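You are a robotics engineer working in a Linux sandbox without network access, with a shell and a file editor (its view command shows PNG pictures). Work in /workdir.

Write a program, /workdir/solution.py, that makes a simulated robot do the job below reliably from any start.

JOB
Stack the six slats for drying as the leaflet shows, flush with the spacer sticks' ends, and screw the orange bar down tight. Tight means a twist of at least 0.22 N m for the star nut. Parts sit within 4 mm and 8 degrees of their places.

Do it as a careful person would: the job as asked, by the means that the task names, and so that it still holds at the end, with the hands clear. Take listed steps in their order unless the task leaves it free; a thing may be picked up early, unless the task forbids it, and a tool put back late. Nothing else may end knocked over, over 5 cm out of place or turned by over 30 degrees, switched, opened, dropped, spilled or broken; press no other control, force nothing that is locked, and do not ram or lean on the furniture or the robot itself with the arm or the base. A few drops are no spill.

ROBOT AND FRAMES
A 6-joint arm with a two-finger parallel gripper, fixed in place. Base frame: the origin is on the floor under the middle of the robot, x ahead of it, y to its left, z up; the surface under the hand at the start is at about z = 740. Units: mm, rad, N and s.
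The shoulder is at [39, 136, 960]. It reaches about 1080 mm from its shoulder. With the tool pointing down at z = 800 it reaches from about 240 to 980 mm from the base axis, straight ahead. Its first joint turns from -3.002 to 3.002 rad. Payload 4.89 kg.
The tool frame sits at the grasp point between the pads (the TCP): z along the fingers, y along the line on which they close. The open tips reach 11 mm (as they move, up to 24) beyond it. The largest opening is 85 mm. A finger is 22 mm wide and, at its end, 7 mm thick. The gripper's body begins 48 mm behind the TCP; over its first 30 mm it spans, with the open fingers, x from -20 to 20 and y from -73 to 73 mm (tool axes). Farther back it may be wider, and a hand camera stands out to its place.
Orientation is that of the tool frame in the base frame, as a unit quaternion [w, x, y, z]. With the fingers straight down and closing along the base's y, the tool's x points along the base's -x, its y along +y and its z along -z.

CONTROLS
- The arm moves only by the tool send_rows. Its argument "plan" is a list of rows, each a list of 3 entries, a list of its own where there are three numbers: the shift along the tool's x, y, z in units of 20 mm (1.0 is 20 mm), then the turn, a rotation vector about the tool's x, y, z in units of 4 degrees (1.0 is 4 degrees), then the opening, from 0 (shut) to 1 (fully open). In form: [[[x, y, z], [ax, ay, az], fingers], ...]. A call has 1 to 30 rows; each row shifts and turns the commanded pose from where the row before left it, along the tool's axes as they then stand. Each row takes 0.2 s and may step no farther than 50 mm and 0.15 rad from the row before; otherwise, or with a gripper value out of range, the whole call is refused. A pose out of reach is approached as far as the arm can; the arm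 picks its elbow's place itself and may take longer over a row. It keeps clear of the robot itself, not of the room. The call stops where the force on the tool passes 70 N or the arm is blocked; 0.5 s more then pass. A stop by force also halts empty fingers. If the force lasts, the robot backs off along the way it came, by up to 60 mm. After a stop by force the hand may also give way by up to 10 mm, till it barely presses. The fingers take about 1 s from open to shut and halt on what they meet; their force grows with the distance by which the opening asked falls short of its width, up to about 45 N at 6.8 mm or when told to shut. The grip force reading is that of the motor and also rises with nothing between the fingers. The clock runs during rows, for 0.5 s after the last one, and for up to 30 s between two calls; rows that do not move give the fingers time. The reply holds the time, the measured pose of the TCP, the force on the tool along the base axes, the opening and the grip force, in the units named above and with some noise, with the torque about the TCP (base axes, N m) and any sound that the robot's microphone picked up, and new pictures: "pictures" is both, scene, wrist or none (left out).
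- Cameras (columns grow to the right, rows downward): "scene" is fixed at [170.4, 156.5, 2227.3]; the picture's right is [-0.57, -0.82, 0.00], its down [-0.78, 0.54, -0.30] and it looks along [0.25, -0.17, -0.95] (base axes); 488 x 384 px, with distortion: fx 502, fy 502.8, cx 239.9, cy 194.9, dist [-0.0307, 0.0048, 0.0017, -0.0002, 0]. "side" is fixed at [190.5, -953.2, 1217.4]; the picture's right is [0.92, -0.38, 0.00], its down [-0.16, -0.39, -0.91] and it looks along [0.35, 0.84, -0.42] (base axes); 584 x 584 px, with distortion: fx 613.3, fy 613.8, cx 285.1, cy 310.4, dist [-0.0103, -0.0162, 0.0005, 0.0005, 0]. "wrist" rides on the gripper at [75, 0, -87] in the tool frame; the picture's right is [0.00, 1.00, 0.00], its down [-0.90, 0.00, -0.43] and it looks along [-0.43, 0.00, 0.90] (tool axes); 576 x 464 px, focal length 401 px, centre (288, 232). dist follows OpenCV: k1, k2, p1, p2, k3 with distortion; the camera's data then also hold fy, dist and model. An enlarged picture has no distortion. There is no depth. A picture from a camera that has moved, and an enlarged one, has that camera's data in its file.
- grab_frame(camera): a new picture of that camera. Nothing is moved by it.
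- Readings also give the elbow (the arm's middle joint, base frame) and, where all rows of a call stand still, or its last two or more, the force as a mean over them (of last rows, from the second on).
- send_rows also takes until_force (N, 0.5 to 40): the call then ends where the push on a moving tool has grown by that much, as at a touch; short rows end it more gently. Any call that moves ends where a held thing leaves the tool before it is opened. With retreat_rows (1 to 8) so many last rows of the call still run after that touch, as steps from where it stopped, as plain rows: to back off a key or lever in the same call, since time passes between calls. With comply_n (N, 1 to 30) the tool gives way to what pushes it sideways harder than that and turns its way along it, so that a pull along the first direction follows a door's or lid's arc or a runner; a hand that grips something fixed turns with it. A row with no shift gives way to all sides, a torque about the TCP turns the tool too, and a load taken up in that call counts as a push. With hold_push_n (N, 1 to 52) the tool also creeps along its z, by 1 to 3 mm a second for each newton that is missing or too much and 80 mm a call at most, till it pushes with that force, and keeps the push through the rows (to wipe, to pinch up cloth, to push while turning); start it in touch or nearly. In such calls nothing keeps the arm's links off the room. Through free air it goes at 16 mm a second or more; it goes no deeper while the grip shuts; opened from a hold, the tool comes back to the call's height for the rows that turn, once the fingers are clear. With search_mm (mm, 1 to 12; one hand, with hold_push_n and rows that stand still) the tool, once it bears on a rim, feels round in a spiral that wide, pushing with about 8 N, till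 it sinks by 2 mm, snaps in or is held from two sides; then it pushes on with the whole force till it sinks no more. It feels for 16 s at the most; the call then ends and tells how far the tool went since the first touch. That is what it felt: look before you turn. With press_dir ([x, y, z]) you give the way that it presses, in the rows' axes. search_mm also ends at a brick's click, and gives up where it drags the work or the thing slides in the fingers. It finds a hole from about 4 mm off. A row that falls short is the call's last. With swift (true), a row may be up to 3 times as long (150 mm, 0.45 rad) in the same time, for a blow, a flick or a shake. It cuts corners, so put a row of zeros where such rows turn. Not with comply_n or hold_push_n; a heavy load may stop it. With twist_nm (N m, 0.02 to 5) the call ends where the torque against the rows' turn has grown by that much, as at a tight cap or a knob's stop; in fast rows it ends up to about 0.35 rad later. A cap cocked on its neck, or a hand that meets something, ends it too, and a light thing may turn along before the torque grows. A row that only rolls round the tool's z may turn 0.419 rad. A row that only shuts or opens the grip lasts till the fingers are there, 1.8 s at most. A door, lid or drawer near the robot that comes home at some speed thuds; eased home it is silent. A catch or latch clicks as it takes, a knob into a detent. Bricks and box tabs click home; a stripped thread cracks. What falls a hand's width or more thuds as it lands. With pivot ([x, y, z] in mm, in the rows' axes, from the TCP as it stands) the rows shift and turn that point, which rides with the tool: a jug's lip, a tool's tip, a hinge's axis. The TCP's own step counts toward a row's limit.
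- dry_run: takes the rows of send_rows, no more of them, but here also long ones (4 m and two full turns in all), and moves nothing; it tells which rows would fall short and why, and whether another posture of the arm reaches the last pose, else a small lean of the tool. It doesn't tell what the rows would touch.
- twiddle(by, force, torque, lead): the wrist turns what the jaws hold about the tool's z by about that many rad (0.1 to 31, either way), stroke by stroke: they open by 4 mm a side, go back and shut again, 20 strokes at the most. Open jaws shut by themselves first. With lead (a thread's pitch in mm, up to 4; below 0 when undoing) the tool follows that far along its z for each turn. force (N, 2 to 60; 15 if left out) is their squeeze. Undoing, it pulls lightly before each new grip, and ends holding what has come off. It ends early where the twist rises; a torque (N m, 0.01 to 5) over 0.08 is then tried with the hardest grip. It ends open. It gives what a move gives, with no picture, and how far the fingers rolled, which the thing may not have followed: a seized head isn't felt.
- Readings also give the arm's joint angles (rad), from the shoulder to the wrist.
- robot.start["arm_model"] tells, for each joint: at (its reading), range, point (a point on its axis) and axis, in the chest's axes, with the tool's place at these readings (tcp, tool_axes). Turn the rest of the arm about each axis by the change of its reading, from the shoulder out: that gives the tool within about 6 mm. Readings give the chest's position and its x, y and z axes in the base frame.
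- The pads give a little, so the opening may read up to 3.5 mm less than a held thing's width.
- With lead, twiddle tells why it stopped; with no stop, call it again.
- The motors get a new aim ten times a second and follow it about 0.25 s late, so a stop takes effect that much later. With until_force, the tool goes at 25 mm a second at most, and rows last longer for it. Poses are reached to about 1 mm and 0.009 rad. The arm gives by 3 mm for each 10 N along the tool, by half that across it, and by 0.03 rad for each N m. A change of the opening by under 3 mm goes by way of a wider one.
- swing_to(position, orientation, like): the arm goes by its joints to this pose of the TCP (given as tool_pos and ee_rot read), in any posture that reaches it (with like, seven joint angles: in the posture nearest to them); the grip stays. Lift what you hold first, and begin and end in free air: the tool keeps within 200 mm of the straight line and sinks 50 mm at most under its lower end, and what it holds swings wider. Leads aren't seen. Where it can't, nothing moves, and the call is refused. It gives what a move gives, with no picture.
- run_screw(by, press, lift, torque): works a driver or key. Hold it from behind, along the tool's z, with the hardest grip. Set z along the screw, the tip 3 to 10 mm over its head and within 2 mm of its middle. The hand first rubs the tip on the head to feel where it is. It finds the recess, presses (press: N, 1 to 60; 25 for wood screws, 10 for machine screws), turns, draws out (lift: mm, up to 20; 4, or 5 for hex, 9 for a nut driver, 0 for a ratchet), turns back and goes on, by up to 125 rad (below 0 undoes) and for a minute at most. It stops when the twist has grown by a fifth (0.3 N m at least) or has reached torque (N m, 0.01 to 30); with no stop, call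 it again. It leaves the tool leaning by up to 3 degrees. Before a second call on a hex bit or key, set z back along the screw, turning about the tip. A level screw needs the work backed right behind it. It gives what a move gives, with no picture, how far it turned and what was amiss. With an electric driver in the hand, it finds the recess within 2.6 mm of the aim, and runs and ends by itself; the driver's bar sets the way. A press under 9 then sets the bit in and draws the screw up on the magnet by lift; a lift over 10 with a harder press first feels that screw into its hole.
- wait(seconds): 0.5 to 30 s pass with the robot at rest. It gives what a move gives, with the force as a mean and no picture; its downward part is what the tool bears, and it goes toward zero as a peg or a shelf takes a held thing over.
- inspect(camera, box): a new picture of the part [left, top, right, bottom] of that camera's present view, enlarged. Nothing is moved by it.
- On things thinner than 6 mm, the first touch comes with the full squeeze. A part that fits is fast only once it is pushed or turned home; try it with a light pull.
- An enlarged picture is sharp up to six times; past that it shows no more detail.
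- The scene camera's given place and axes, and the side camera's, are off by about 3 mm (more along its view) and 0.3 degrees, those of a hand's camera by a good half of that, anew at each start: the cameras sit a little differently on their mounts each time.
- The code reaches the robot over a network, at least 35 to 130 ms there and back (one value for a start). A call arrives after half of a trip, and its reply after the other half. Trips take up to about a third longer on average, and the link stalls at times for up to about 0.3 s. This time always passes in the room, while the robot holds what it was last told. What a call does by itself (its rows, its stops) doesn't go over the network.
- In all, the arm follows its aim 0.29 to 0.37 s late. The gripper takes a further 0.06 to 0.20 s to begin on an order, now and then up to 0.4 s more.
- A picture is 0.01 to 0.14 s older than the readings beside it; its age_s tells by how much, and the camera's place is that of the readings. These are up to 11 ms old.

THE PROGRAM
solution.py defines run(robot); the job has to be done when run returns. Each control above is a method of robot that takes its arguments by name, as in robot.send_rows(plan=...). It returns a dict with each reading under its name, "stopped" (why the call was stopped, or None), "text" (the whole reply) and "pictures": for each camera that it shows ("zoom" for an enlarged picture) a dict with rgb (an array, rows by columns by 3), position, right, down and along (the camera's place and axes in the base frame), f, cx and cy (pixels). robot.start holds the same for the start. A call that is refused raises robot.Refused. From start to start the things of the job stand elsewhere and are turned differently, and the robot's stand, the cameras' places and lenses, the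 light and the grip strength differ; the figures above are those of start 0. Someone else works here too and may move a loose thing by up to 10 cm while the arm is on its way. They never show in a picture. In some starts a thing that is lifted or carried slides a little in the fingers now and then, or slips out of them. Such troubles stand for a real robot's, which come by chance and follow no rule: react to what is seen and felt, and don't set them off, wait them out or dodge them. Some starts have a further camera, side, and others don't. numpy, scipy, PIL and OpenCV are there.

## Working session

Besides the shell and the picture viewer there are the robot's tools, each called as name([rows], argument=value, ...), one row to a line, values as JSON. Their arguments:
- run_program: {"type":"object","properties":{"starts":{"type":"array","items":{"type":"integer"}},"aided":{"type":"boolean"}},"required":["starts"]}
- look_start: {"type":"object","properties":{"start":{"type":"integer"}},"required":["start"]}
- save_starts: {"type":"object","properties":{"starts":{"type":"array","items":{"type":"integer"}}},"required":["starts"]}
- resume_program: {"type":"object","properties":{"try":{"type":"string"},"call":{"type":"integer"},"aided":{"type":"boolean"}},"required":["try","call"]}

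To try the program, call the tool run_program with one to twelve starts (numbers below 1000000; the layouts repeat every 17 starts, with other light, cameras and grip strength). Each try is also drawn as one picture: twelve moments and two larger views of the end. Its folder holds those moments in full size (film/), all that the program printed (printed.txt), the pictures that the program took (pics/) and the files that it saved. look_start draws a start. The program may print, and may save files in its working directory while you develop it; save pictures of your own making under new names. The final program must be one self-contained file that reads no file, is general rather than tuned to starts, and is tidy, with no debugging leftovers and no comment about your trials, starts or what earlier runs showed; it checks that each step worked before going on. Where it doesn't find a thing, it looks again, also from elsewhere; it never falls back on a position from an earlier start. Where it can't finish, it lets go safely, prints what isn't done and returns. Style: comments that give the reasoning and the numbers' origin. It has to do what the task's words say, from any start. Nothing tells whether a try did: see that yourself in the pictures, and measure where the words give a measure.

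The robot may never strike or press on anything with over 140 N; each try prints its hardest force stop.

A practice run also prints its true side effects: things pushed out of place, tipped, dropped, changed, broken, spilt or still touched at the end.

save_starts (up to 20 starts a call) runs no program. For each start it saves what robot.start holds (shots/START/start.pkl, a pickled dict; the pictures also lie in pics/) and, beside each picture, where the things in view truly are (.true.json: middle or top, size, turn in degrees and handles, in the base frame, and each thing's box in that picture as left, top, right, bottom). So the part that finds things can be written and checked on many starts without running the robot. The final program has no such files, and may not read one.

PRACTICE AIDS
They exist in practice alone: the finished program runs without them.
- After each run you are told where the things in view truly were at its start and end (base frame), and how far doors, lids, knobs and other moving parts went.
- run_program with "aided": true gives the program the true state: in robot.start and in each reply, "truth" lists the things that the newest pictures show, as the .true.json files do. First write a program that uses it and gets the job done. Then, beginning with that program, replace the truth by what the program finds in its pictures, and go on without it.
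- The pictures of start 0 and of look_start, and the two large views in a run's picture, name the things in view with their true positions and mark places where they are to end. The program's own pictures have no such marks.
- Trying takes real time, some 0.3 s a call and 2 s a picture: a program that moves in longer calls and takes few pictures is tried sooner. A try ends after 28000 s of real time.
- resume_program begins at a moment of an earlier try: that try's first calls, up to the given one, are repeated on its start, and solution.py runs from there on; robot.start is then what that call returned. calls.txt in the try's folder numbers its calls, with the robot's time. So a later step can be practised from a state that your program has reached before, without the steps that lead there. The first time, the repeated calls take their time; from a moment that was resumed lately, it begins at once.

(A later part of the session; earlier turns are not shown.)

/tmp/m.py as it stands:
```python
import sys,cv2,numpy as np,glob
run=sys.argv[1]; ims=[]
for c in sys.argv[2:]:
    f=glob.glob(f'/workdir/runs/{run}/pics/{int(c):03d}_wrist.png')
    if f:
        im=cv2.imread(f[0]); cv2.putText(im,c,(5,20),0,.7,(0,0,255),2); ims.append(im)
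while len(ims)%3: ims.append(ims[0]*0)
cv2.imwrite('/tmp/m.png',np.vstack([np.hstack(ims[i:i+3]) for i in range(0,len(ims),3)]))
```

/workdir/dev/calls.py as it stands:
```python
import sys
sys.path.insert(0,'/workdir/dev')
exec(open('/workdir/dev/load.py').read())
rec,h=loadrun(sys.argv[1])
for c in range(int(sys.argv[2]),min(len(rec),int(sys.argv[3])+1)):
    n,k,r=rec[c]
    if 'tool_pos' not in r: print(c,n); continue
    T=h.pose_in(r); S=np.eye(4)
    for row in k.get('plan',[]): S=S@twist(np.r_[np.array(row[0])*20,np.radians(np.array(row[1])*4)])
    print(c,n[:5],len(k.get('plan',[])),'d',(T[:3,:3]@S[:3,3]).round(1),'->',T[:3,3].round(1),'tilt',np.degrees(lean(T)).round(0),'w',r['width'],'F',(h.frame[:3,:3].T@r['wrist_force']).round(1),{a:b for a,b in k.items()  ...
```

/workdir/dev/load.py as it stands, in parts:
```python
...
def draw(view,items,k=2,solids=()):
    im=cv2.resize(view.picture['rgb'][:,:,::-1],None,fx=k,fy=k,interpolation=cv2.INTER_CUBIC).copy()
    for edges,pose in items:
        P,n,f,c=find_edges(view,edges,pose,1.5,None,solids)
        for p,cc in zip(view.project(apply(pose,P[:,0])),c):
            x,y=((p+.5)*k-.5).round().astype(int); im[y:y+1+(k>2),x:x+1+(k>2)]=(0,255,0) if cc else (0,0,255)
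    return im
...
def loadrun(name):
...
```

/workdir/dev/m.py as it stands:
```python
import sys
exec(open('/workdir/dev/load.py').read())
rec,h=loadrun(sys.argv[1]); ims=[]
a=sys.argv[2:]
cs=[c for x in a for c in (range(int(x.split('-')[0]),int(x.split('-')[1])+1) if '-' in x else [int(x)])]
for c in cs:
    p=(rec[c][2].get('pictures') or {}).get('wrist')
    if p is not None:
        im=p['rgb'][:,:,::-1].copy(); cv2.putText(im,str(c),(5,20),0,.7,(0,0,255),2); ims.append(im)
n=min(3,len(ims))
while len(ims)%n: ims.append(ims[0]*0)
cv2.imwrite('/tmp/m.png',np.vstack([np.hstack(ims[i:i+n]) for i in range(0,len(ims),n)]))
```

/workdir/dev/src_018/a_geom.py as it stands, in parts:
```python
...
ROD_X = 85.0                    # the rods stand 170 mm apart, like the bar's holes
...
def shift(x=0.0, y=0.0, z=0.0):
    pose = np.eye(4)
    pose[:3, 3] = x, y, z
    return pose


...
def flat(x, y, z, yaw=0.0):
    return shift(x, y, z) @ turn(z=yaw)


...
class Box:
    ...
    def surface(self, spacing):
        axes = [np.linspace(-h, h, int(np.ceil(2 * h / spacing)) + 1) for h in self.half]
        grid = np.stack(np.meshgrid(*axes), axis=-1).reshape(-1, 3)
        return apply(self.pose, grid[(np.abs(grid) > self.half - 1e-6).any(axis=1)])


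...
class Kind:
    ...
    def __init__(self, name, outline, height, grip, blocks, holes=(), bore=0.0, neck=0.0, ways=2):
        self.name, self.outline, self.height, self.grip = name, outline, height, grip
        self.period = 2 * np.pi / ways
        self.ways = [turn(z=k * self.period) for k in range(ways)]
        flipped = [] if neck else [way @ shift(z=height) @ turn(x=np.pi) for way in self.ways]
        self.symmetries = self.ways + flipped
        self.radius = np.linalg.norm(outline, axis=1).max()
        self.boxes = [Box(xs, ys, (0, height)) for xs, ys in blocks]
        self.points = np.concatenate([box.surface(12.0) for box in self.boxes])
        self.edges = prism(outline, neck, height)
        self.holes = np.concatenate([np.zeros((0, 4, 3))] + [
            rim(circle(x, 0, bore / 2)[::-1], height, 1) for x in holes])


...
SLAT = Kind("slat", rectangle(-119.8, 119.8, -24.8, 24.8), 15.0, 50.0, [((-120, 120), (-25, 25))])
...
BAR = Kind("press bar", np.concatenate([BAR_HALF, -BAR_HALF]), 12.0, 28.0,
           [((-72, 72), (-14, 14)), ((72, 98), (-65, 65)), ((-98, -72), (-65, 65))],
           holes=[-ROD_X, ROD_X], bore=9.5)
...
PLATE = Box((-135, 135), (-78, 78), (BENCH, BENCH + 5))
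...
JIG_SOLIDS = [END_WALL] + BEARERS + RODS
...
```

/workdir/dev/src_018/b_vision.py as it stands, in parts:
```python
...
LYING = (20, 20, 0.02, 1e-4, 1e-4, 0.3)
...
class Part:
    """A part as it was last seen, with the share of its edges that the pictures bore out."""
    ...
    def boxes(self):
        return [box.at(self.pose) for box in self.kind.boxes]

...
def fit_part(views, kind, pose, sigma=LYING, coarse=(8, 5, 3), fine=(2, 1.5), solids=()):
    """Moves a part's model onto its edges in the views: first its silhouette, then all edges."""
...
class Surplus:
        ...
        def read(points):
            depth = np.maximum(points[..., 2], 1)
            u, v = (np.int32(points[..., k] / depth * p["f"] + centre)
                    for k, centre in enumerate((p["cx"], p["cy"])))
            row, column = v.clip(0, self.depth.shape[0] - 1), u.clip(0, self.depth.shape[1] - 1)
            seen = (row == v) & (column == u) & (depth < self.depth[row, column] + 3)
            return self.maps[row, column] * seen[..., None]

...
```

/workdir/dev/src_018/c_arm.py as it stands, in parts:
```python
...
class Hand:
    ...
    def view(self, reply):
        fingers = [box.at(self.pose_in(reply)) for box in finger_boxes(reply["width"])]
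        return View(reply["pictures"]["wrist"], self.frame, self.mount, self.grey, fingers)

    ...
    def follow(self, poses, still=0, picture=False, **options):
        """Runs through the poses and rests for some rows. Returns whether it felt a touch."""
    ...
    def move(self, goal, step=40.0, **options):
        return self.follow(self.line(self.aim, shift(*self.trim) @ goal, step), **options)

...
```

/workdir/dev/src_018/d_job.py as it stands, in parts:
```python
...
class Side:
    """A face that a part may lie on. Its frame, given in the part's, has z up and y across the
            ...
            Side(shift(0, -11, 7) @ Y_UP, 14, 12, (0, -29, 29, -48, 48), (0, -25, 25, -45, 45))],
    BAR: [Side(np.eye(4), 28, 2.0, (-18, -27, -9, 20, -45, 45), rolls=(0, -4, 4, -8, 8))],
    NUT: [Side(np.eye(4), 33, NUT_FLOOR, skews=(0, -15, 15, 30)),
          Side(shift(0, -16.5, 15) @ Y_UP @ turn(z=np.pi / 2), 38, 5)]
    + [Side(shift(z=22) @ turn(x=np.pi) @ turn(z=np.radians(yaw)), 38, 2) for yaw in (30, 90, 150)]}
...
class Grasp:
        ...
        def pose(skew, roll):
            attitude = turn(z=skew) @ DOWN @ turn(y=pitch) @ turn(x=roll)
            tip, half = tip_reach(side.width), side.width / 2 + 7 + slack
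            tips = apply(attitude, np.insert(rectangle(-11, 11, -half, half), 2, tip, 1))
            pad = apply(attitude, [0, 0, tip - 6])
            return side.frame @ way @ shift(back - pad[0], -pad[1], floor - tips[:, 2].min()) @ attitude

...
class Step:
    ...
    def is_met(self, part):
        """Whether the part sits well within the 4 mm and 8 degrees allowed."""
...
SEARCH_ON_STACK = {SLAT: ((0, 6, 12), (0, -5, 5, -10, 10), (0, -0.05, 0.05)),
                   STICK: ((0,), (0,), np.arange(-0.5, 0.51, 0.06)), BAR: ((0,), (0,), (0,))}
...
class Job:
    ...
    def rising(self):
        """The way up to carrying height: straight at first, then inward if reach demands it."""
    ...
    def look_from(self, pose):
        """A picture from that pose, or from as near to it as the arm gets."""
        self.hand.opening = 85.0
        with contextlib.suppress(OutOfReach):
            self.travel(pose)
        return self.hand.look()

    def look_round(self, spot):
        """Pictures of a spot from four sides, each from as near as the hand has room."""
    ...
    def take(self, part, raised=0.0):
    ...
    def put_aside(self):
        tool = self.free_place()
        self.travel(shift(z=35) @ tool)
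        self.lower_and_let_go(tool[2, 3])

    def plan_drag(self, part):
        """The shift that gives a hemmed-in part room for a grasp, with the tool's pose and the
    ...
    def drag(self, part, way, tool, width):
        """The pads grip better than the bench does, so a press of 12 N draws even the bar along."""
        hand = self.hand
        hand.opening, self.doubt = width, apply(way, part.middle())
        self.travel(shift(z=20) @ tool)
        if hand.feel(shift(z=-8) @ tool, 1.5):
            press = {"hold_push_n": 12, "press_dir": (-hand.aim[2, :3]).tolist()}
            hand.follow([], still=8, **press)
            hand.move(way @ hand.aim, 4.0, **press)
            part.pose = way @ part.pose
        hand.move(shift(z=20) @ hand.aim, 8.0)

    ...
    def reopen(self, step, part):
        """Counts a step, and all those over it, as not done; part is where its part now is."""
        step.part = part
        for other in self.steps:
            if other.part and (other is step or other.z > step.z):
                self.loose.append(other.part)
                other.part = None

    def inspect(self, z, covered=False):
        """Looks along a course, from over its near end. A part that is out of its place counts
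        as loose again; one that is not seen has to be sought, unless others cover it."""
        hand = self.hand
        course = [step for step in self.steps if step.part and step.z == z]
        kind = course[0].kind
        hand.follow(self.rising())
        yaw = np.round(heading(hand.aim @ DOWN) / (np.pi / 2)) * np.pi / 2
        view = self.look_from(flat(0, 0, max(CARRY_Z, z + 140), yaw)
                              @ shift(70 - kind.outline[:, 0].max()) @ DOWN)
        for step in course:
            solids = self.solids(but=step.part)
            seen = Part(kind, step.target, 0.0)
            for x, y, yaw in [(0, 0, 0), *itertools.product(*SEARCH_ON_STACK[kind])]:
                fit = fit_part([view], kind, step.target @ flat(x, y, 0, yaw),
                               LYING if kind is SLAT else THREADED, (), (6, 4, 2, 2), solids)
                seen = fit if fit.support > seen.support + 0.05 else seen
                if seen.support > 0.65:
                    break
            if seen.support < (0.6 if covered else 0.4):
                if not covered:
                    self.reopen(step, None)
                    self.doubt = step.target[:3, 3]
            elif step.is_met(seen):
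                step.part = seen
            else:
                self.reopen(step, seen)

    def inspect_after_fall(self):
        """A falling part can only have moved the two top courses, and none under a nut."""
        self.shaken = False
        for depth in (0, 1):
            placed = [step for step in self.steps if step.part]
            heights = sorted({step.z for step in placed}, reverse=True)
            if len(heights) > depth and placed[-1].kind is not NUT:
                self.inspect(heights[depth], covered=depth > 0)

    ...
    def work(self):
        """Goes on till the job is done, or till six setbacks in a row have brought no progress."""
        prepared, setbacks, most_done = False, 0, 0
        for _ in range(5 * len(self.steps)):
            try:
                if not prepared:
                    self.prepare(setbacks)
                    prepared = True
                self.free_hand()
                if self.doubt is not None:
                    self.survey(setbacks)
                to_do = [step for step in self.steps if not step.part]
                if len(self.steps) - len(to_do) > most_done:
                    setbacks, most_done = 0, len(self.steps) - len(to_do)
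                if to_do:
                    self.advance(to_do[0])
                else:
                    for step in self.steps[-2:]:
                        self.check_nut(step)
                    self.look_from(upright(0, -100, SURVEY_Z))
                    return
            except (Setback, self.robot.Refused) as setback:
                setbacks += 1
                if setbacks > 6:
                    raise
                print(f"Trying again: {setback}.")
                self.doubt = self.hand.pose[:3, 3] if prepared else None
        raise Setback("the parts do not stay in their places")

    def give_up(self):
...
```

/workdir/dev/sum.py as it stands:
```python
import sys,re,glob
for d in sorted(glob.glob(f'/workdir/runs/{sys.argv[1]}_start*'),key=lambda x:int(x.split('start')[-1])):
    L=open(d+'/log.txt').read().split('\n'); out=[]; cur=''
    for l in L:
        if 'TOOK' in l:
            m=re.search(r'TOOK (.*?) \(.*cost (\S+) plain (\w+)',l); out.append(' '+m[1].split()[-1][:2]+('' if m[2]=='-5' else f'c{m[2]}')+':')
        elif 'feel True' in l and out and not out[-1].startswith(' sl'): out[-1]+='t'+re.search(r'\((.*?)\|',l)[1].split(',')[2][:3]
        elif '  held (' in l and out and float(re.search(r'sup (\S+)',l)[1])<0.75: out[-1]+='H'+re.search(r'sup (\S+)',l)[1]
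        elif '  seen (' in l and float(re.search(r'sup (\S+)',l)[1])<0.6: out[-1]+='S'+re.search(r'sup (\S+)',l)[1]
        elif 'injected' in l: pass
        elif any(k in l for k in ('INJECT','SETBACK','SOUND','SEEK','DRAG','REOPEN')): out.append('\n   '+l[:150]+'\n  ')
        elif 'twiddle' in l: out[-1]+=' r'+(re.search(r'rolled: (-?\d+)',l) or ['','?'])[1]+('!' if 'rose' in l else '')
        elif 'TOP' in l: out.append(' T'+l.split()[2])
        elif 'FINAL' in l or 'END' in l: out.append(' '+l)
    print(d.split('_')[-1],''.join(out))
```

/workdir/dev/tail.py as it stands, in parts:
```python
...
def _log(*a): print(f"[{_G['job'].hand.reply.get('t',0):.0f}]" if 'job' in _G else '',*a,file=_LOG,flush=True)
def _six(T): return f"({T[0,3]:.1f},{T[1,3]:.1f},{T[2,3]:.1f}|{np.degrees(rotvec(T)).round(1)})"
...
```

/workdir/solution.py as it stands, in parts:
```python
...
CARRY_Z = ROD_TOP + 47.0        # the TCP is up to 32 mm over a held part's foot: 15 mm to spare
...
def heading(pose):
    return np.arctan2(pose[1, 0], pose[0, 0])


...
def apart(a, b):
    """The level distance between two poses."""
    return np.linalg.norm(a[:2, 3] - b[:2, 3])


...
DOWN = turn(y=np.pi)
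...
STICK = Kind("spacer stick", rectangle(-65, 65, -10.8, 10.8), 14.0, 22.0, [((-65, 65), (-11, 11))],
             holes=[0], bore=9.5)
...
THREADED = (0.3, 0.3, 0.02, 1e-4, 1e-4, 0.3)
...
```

View /tmp/m.png

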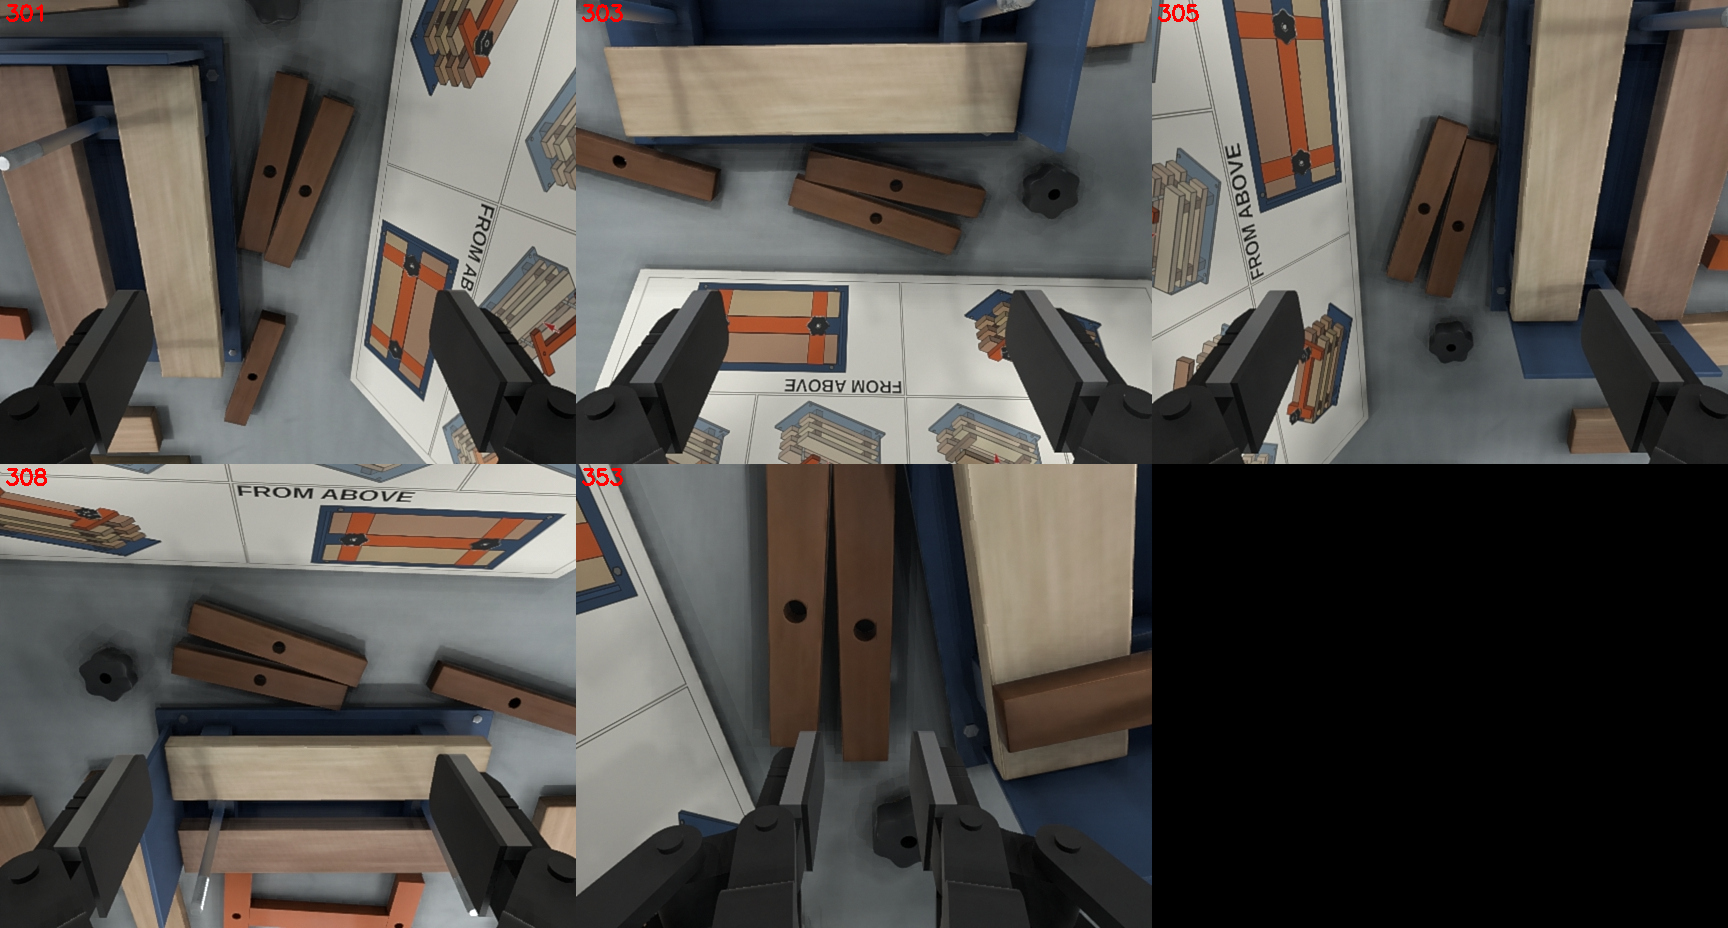

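```bash
cd /workdir; python3 dev/m.py 018_start9 136-146 163 176 221 261
```

```text
(no output)
```

View /tmp/m.png

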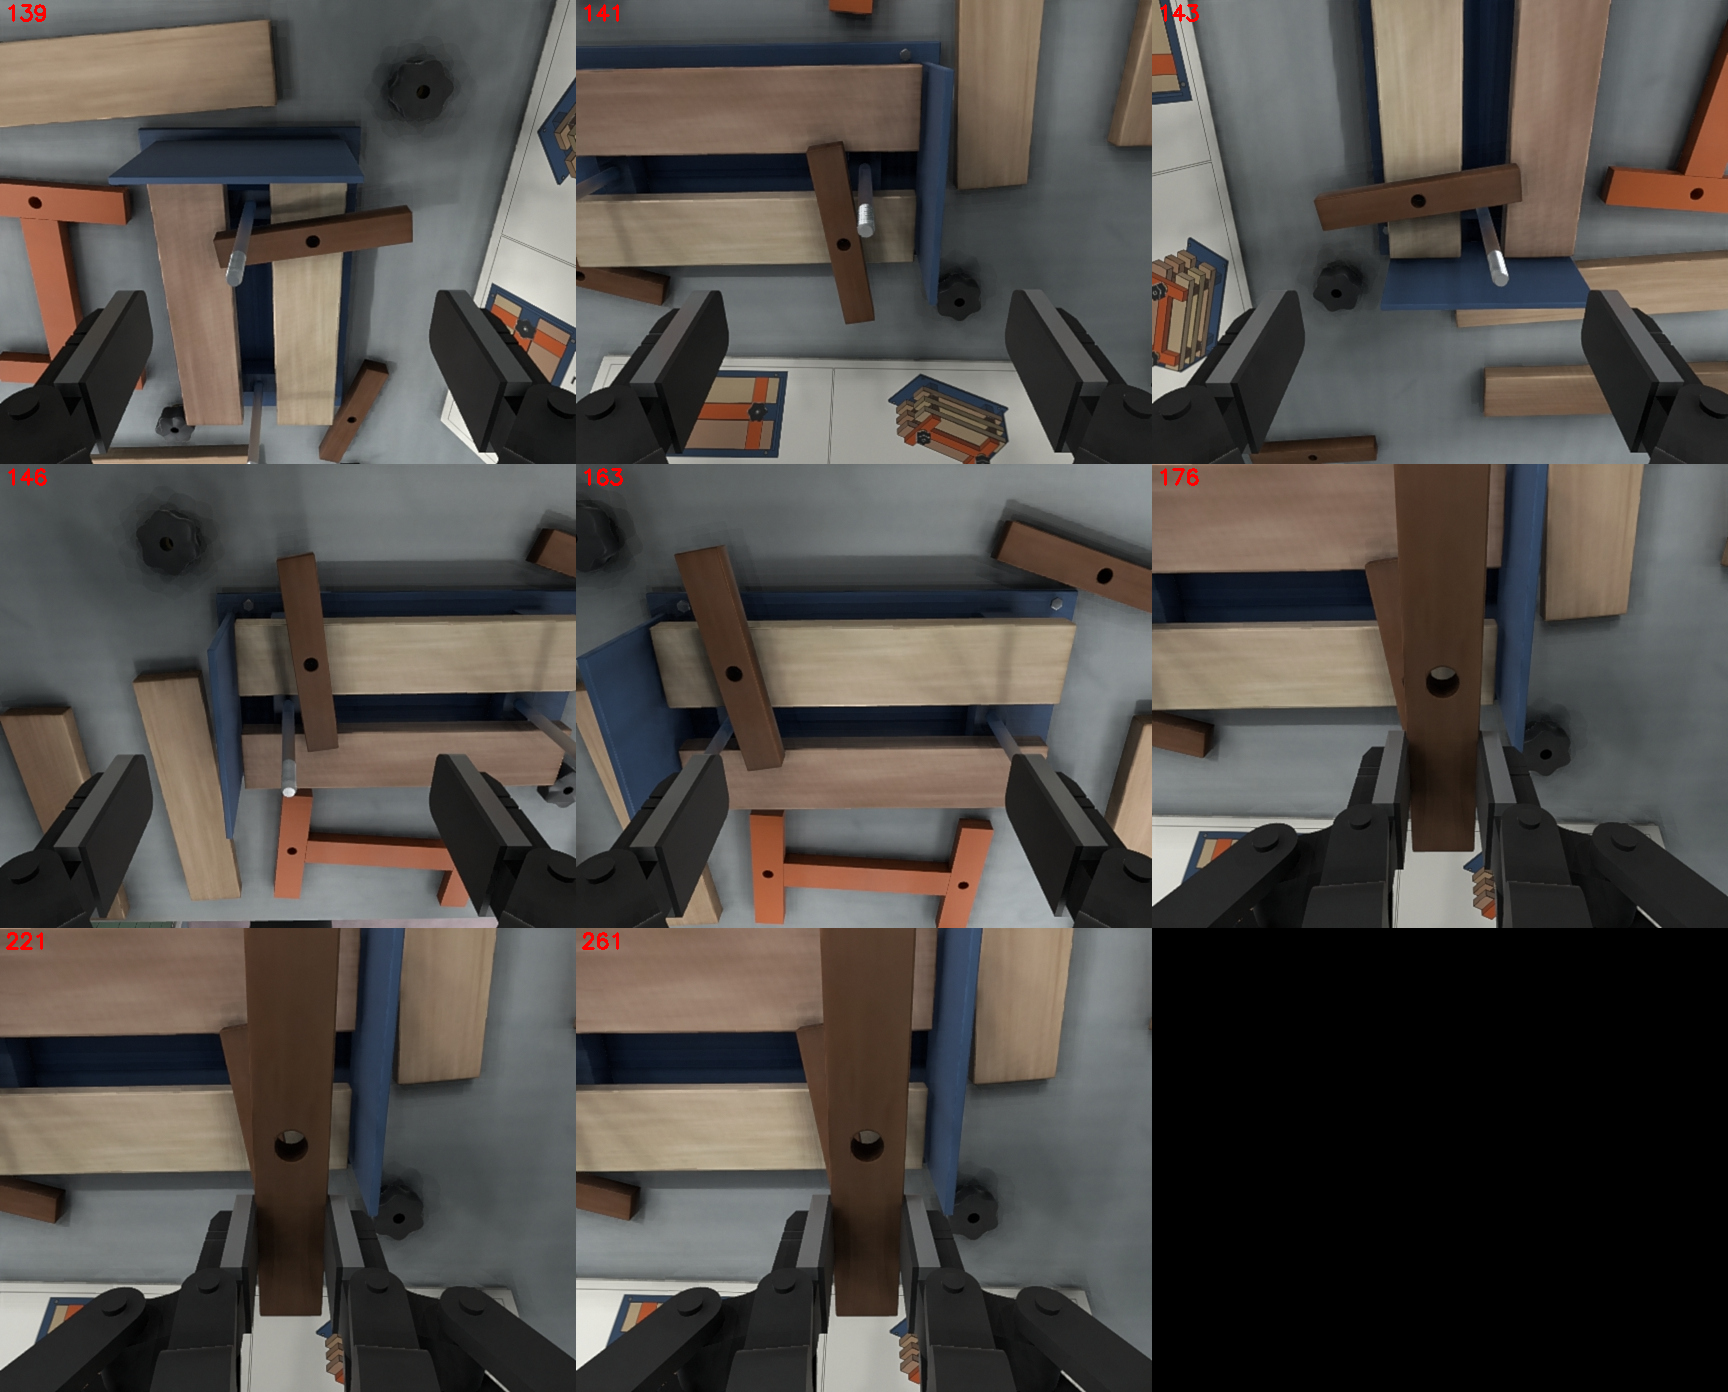

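```bash
cd /workdir; python3 dev/sum.py 018 | grep -A40 "^start7" | head -40 | cut -c1-220; grep -n "bar" runs/018_start7/log.txt | grep -v " loose " | cut -c1-200
```

```text
start7 
   [93] SETBACK in take the fingers met something at the slat call 33 (-403.5,-29.2,773.6|[ 116.9 -136.8   -0. ])
   sl: sl: st: st:
   [335] INJECT spacer stick (203.2,69.9,911.1|[-40.3 175.4   0.2])
   st:t863t779 sl: sl: st:
   [616] INJECT spacer stick (-56.3,42.3,910.5|[-135.1  118.8    0.1])
  
   [729] SEEK spacer stick True (3.7,44.4,807.9|[  0.4   0.7 110.5]) 0.85 truth-est [ 0.  -0.2  0.1] yaw -0.3 tilt 0 call 315
   st:t739 st:t839t808 st:t809t809 sl: sl: ba:
   [1104] INJECT press bar (-17.5,-36.5,909.6|[   0.6 -180.    -0.2])
  
   [1216] SEEK press bar True (-12.5,-84.8,793.3|[54.8  0.1 -0.1]) 0.92 truth-est [0.4 0.2 0.2] yaw 0.2 tilt 55 call 521
   ba:
   [1271] INJECT press bar (-97.0,-125.5,936.2|[  39.2 -156.5  -52.7])
  
   [1384] SEEK press bar True (-84.9,-81.2,796.2|[  51.4    3.3 -164.8]) 0.93 truth-est [ 0.5 -0.3 -0.1] yaw 0.4 tilt 35 call 566
  
   [1437] SEEK star nut True (-122.0,-185.4,756.6|[64.4 75.  76.1]) 0.81 truth-est [ 1.  -0.  -0.7] yaw 0.5 tilt 90 call 575
   nuc95:t742
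   [1577] SETBACK in drag the arm fell short of its aim call 617 (-106.7,-103.8,830.5|[118.5 135.4   0.2])
  
   [1652] SETBACK in drag the arm fell short of its aim call 646 (-120.9,-103.7,825.4|[-118.2 -135.4   -0. ])
  
   [1725] SETBACK in drag the arm fell short of its aim call 674 (-83.5,-80.5,841.7|[118.1 135.6   0.3])
  
   [1802] SETBACK in drag the arm fell short of its aim call 703 (-119.3,-102.7,823.7|[118.8 135.1  -0.2])
  
   [1878] SETBACK in drag the arm fell short of its aim call 732 (-116.5,-100.7,825.3|[-118.2 -135.4    0.1])
   [1879] END [1879] FINAL n 13 xy,z,yaw [211.9 109.    8.1]
start8 
   [91] SETBACK in take the fingers met something at the slat call 32 (-290.6,-62.7,773.6|[ 121.2 -132.8    0.1])
   sl: sl: st: st:
   [343] INJECT spacer stick (99.2,44.2,909.1|[-110.1  142.2    0.3])
   st:t779 sl: sl:
   [592] SETBACK in advance the fingers have no room at the spacer stick call 266 (-49.8,0.0,932.8|[  0.5 179.8   0.3])
  
   [712] SEEK spacer stick True (77.0,130.4,754.4|[ 78.2 -49.1 -46.2]) 0.73 truth-est [-0.1  0.1 -0.5] yaw -0.2 tilt 89 call 299
   stc122:t747 st:t808 st:t808 sl: sl: ba:t839t837t836 T0.0 T0.0 nuc36:t739 nu:t856 r17 r15 r4! nuc49:t740 nu:t856 r18 r15 r4! r0! T0.2 r0! T-0.5 [1674] END [1674] FINAL n 13 xy,z,yaw [1.3 1.  0.2]
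start9  sl: sl:
   [180] REOPEN slat 764.0 (5.5,40.2,764.0|[-0.   0.   0.2])
127:[1097] TOOK press bar (-2.1,-172.2,740.1|[0.  0.  0.8]) cost -5 plain True w 28.0 F 43.7 call 484
128:[1104] INJECT press bar (-17.5,-36.5,909.6|[   0.6 -180.    -0.2])
133:[1216] SEEK press bar True (-12.5,-84.8,793.3|[54.8  0.1 -0.1]) 0.92 truth-est [0.4 0.2 0.2] yaw 0.2 tilt 55 call 521
135:[1262] TOOK press bar (-12.5,-84.8,793.3|[54.8  0.1 -0.1]) cost -5 plain True w 28.2 F 43.8 call 529
136:[1271] INJECT press bar (-97.0,-125.5,936.2|[  39.2 -156.5  -52.7])
140:[1384] SEEK press bar True (-84.9,-81.2,796.2|[  51.4    3.3 -164.8]) 0.93 truth-est [ 0.5 -0.3 -0.1] yaw 0.4 tilt 35 call 566
```

```bash
cd /workdir; python3 dev/m.py 018_start7 560-566 618-624; python3 dev/calls.py 018_start7 610 618;  python3 dev/calls.py 018_start7 640 647; sed -n 615,625p runs/018_start7/calls.txt
```

```text
610 send_ 1 d [0. 0. 0.] -> [ 138.7 -245.5 1057.6] tilt 0.0 w 85.2 F [ 0.4 -0.4  0. ] {'pictures': 'wrist'} 
611 send_ 26 d [  87.6 -285.8    1.9] -> [  51.1   40.3 1062.8] tilt 0.0 w 85.2 F [-0.5  0.6 -0.5]  
612 send_ 1 d [0. 0. 0.] -> [  51.1   40.3 1062.9] tilt 0.0 w 85.2 F [ 0.5 -0.5  0.1] {'pictures': 'wrist'} 
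613 send_ 10 d [-120.8 -139.3 -203.3] -> [-88.8 -80.5 858.2] tilt 0.0 w 60.0 F [ 0.6  0.4 -0.2]  
614 send_ 19 d [  0.1  -0.4 -28. ] -> [-88.  -80.3 851.5] tilt 0.0 w 60.0 F [0.1 0.8 0.6] {'until_force': 3.0} stopped in row 7: the force on the tool changed by as much a
615 send_ 8 d [0. 0. 0.] -> [-88.1 -79.8 841.8] tilt 0.0 w 61.2 F [-1.3  0.6  4.1] {'hold_push_n': 12, 'press_dir': [1.2246467991473532e-16, -0.0, 1.0]} 
616 send_ 8 d [-18.2 -23.8  -0.1] -> [-106.5 -103.6  830.5] tilt 0.0 w 60.3 F [-0.7  1.6  2.8] {'hold_push_n': 12, 'press_dir': [1.2246467991473532e-16, -0.0, 1.0]} 
617 send_ 3 d [0. 0. 0.] -> [-106.8 -103.8  830.5] tilt 0.0 w 60.3 F [-0.6  1.1  3.4]  
618 send_ 5 d [ 0.1  0.2 79.5] -> [-107.2 -103.8  908.6] tilt 0.0 w 60.1 F [ 0.3 -0.3  0.1]  
640 send_ 26 d [  89.5 -285.4   -1.7] -> [   0.6   89.4 1060. ] tilt 0.0 w 85.3 F [ 0.6 -0.1  0.2]  
641 send_ 1 d [0. 0. 0.] -> [   0.7   89.2 1059.7] tilt 0.0 w 85.3 F [-1.1  0.6 -0.6] {'pictures': 'wrist'} 
642 send_ 10 d [ -62.3 -181.8 -201.8] -> [-87.3 -82.5 860.6] tilt 0.0 w 60.0 F [-0.   0.3 -0.2]  
643 send_ 20 d [  0.3   0.1 -29. ] -> [-86.5 -83.3 850.4] tilt 0.0 w 60.0 F [-0.4  0.4  0.7] {'until_force': 3.0} stopped in row 9: the force on the tool changed by as much a
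644 send_ 8 d [0. 0. 0.] -> [-86.  -82.7 840.9] tilt 0.0 w 61.4 F [-0.6  0.3  5.5] {'hold_push_n': 12, 'press_dir': [1.2246467991473532e-16, -0.0, 1.0]} 
645 send_ 10 d [-34.5 -20.2   0. ] -> [-121.  -103.6  825.3] tilt 0.0 w 60.2 F [-0.   0.7 -1.4] {'hold_push_n': 12, 'press_dir': [1.2246467991473532e-16, -0.0, 1.0]} 
646 send_ 3 d [0. 0. 0.] -> [-121.  -103.6  825.4] tilt 0.0 w 60.2 F [ 0.1 -0.4  0.3]  
647 send_ 5 d [ 0.1 -0.2 84.6] -> [-121.9 -103.9  911. ] tilt 0.0 w 60.2 F [ 0.1  0.2 -0.4]  
615 1573.6 s send_rows
616 1576.0 s send_rows
617 1577.3 s send_rows
618 1579.1 s send_rows
619 1583.0 s send_rows
620 1584.0 s send_rows
621 1587.6 s send_rows
622 1588.5 s send_rows
623 1592.1 s send_rows
624 1593.1 s send_rows
625 1599.9 s send_rows
```

View /tmp/m.png

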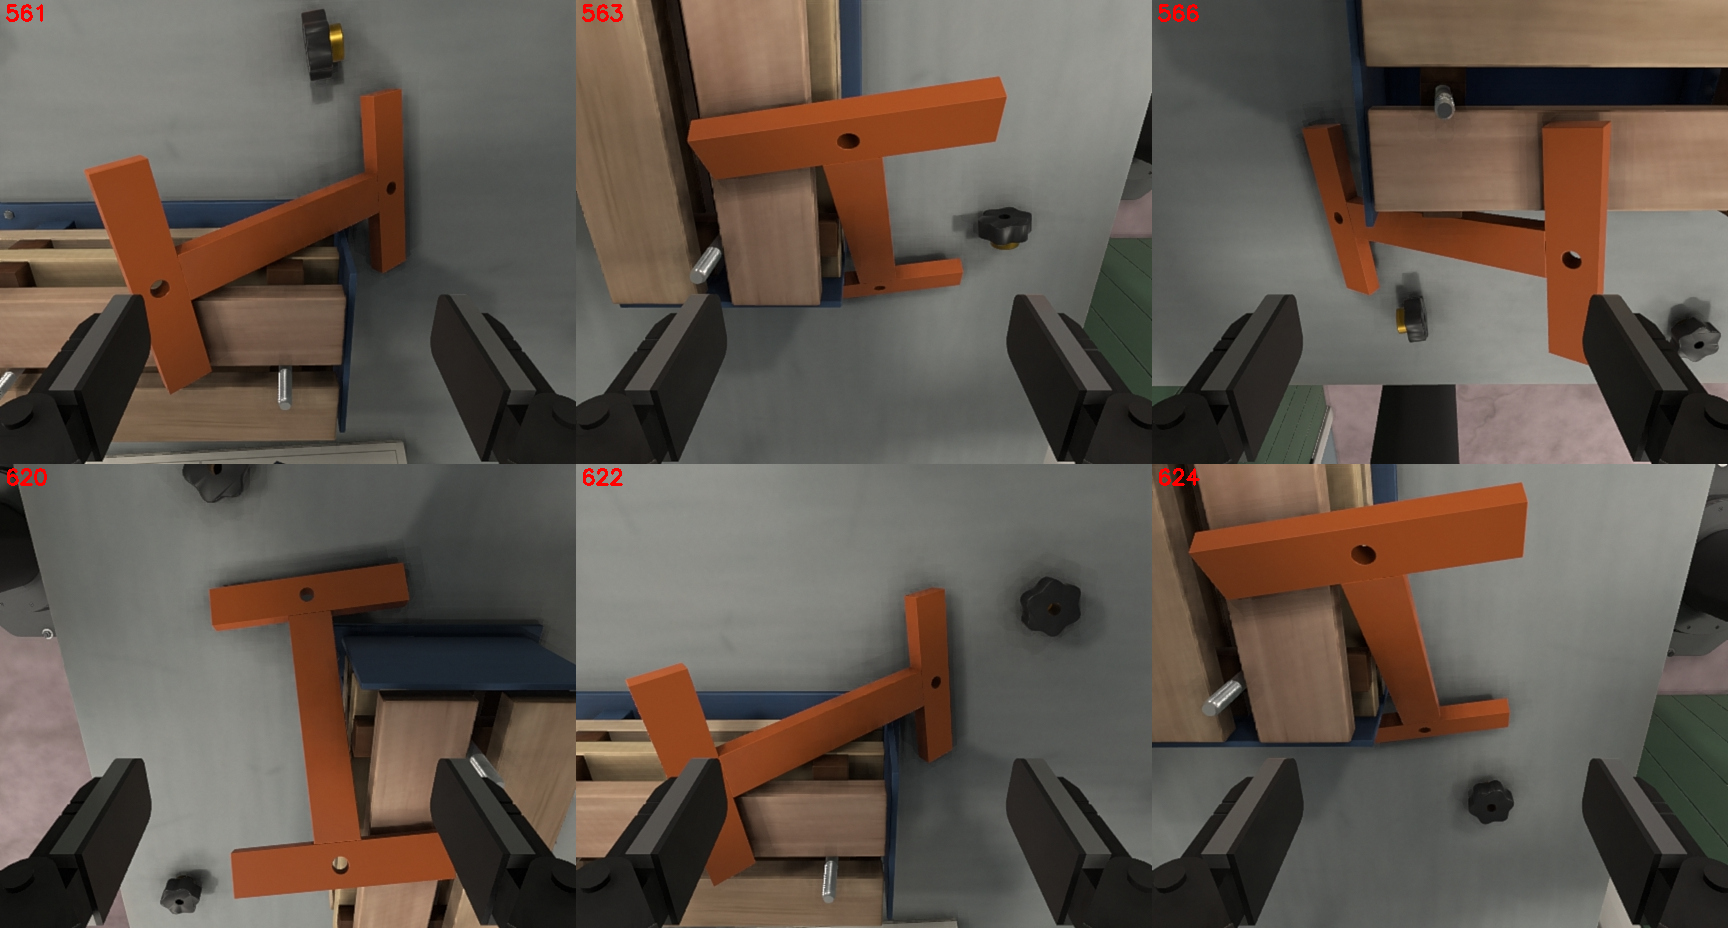

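```bash
cd /workdir; python3 - <<'E'
exec(open('/workdir/dev/load.py').read())
rec,h=loadrun('018_start7')
for c in list(range(482,488))+list(range(528,532))+list(range(33,45)):
    r=rec[c][2]; print(c,r['tool_pos'][2],r['width'],r.get('mean force'),r['wrist_force'],r['ft_torque'])
E
python3 - <<'E'
import re
p='/workdir/src/a_geom.py'; s=open(p).read()
s=s.replace('''        self.points = np.concatenate([box.surface(12.0) for box in self.boxes])
''','''        # With its middle among the points, a part that is seen twice overlaps itself.
        self.points = np.vstack([box.surface(12.0) for box in self.boxes] + [[0, 0, height / 2]])
''')
open(p,'w').write(s)
p='/workdir/src/d_job.py'; s=open(p).read()
s=s.replace('''    BAR: [Side(np.eye(4), 28, 2.0, (-18, -27, -9, 20, -45, 45), rolls=(0, -4, 4, -8, 8))],
''','''    BAR: [Side(np.eye(4), 28, 2.0, (-18, -27, -9, 20, -45, 45), rolls=(0, -4, 4, -8, 8))]
    + [Side(flat(x, 0, 0, np.pi / 2), 26, 2.0, (30, -30, 48, -48)) for x in (-ROD_X, ROD_X)],
''')
s=s.replace('''            press = {"hold_push_n": 12, "press_dir": (-hand.aim[2, :3]).tolist()}
            hand.follow([], still=8, **press)
            hand.move(way @ hand.aim, 4.0, **press)
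''','''            hand.move(shift(z=-3.5) @ hand.aim, 1.0)
            hand.move(way @ hand.aim, 4.0)
''')
open(p,'w').write(s)
E
```

```text
482 765.3 38.7 None [-0.3, 0.2, -0.1] [0.01, 0.02, -0.04]
483 765.3 38.7 [-0.08, -0.08, 0.08] [-0.1, 0.8, -0.7] [0.01, -0.03, 0.01]
484 765.3 28.0 [-0.44, -0.11, 0.54] [0.5, -0.1, 1.0] [-0.25, -0.12, 0.1]
485 908.4 28.0 None [0.7, 1.4, -3.6] [0.03, 0.07, 0.02]
486 909.6 85.0 None [0.3, 0.2, -0.1] [-0.03, 0.0, -0.02]
487 909.6 0.0 [0.0, -0.04, -0.05] [-0.4, 0.0, 0.3] [0.0, 0.03, 0.02]
528 809.5 38.3 [-0.06, -0.07, -0.11] [-1.0, 0.0, 0.1] [0.04, 0.07, -0.02]
529 808.2 28.2 [-0.62, -0.35, -0.13] [-0.9, -0.7, 0.4] [-0.01, -0.01, 0.09]
530 938.7 28.2 None [-0.5, -1.4, -2.7] [-0.02, 0.06, -0.03]
531 936.2 85.2 None [-0.3, -0.3, -0.2] [0.02, -0.01, 0.01]
33 773.6 60.4 None [0.3, -0.3, 1.9] [-0.01, -0.04, -0.01]
34 910.4 60.4 None [0.0, 0.1, -0.4] [0.01, -0.02, 0.0]
35 939.0 85.2 None [-0.5, -0.3, -0.5] [0.02, -0.01, -0.02]
36 939.0 85.2 [0.01, -0.13, 0.4] [-0.1, -0.1, 0.7] [0.01, 0.0, 0.0]
37 940.7 85.2 None [0.5, 0.6, 0.3] [0.0, 0.03, 0.01]
38 940.6 85.2 [0.07, -0.3, 0.04] [-0.2, -0.1, -0.2] [-0.02, 0.0, 0.01]
39 939.7 85.2 None [0.3, -0.1, 0.6] [0.01, 0.01, -0.01]
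40 939.6 85.2 [-0.13, -0.14, -0.11] [-0.3, 0.5, 0.8] [-0.04, 0.0, -0.03]
41 1059.2 85.2 None [-0.2, 0.3, 0.5] [0.02, 0.03, 0.0]
42 1059.3 85.2 [0.04, 0.06, -0.23] [-0.2, -1.3, 0.8] [0.01, 0.03, 0.0]
43 1058.7 85.2 None [-0.1, 0.4, -0.3] [-0.02, -0.01, 0.0]
44 1058.8 85.2 [0.14, 0.17, -0.13] [0.7, -0.1, 0.2] [0.0, 0.01, 0.0]
```

```bash
cd /workdir; cat > /tmp/t.py <<'E'
exec(open('/workdir/dev/load.py').read())
rec,h=loadrun('018_start9')
v=h.view(rec[78][2]); sol=JIG_SOLIDS+[PLATE]+Part(SLAT,flat(0,-40,764)).boxes()
p=fit_part([v],SLAT,flat(0,40,764),LYING,(),(6,4,2,2),sol); print(p.pose[:3,3],p.support)
im=draw(v,[(SLAT.edges,p.pose)],2,sol); cv2.imwrite('/tmp/m.png',im)
vs=[h.view(rec[c][2]) for c in range(81,91) if rec[c][2].get('pictures')]
print(len(vs))
for st in (0,6):
  p=fit_part(vs[1:],SLAT,flat(st,40,764),LYING,(),(6,4,2,2),sol); print(p.pose[:3,3],p.support)
  p=fit_part(vs[1:]+[v],SLAT,flat(st,40,764),LYING,(),(6,4,2,2),sol); print(p.pose[:3,3],p.support)
E
python3 /tmp/t.py
```

```text
[ -0.11  39.98 764.  ] 0.8016877637130801
5
[  0.34  40.25 763.99] 0.9947089947089947
[  0.32  40.2  763.98] 0.9536757301107754
[  0.33  40.25 763.99] 0.9910714285714286
[  4.93  40.2  763.99] 0.3
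```

View /tmp/m.png

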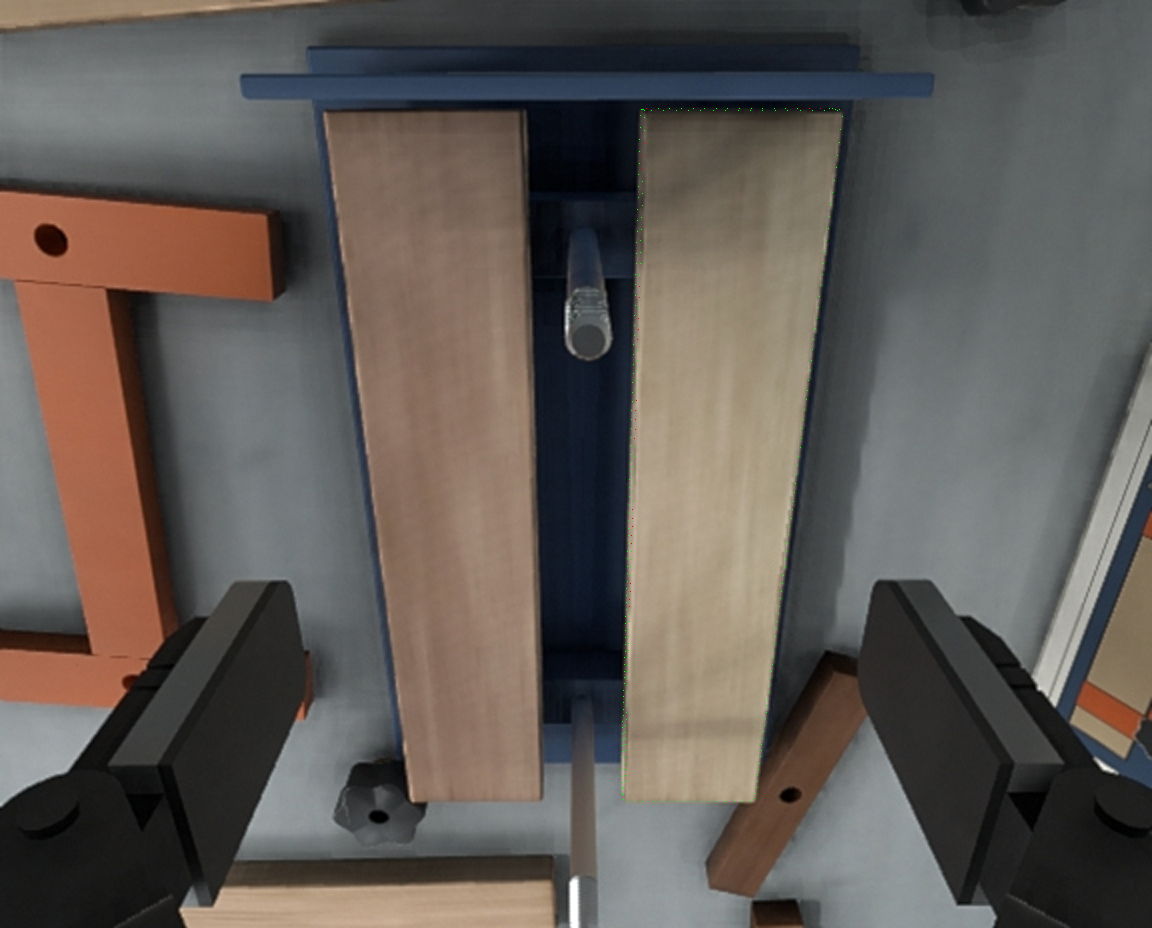

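```bash
cd /workdir; python3 - <<'E'
p='/workdir/src/d_job.py'; s=open(p).read()
a=s.index('    def inspect(self, z, covered=False):'); b=s.index('    def inspect_after_fall')
s=s[:a]+'''    def find_placed(self, step, views):
        """A step's part in the views, sought first in its place and then round about."""
        kind, solids = step.kind, self.solids(but=step.part)
        seen = Part(kind, step.target, 0.0)
        for x, y, yaw in [(0, 0, 0), *itertools.product(*SEARCH_ON_STACK[kind])]:
            fit = fit_part(views, kind, step.target @ flat(x, y, 0, yaw),
                           LYING if kind is SLAT else THREADED, (), (6, 4, 2, 2), solids)
            seen = fit if fit.support > seen.support + 0.05 else seen
            if seen.support > 0.65:
                break
        return seen

    def inspect(self, z, covered=False):
        """Looks along a course, from over its near end, and from all sides where there is doubt.
        A part that is out of its place counts as loose again; one that is not seen has to be
        sought, unless others cover it."""
        hand = self.hand
        course = [step for step in self.steps if step.part and step.z == z]
        hand.follow(self.rising())
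        yaw = np.round(heading(hand.aim @ DOWN) / (np.pi / 2)) * np.pi / 2
        view = self.look_from(flat(0, 0, max(CARRY_Z, z + 140), yaw)
                              @ shift(70 - course[0].kind.outline[:, 0].max()) @ DOWN)
        for step in course:
            seen = self.find_placed(step, [view])
            if not step.is_met(seen) or seen.support < 0.4 and not covered:
                seen = self.find_placed(step, [view] + self.look_round(step.target[:3, 3]))
            if seen.support < (0.6 if covered else 0.4):
                if not covered:
                    self.reopen(step, None)
                    self.doubt = step.target[:3, 3]
            elif step.is_met(seen):
                step.part = seen
            else:
                self.reopen(step, seen)

'''+s[b:]
s=s.replace('''                print(f"Trying again: {setback}.")
''','''                print(f"Trying again: {setback}.")
                if setbacks == 3:
                    self.loose = []     # a mistaken part would keep the true one from being sought
''')
s=s.replace('''        """The pads grip better than the bench does, so a press of 12 N draws even the bar along."""
''','''        """The pads grip better than the bench does, so a press draws even the bar along. It is
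        3.5 mm deep, which the arm's give makes about 12 N."""
''')
open(p,'w').write(s)
E
cat > dev/stress2.py <<'E'

# ======== development only: makes the planner drag the first part of each kind, and use the bar's cross arms
_S={'done':set()}
_oadv=Job.advance
def _adv(s,step):
    if step.kind not in _S['done']:
        _S['done'].add(step.kind)
        ps=[p for p in s.loose if p.kind is step.kind]
        for p in sorted(ps,key=lambda p:abs(p.pose[0,3])):
            oroom=s.hand.room; start=p.pose.copy()
            def room(pose,w,obs):
                if w not in (0,60) or 1:
                    import inspect as _i
                    if _i.stack()[1].function=='<genexpr>' and 'grasp' in _i.stack()[1].frame.f_locals and apart(pose,start)<50+(30 if p.kind in (STICK,BAR) else 0): return -1
                return oroom(pose,w,obs)
            s.hand.room=room
            plan=s.plan_drag(p); del s.hand.room
            _log('PLAN',p.kind.name,_six(p.pose),plan and (plan[0][:2,3],plan[2]))
            if plan: s.drag(p,*plan); return
    if step.kind is BAR and 'arm' not in _S:
        _S['arm']=1; p=[p for p in s.loose if p.kind is BAR][0]
        og=globals()['grasps']; globals()['grasps']=lambda k,r=0.:[g for g in og(k,r) if g.side.width==26]
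        try: s.take(p)
        finally: globals()['grasps']=og
        s.put_aside(); return
    _oadv(s,step)
Job.advance=_adv
E
cat > dev/build.sh <<'E'
cd /workdir
if [ "$1" = final ]; then cat src/*.py > solution.py
elif [ -n "$1" ]; then (cat src/*.py dev/tail.py; echo "SEED=${2:-0}"; cat dev/$1.py) > solution.py
else cat src/*.py dev/tail.py > solution.py; fi
python3 -m py_compile solution.py; python3 -m pyflakes solution.py 2>/dev/null; wc -l solution.py
E
sh dev/build.sh stress2
```

```text
1967 solution.py
```

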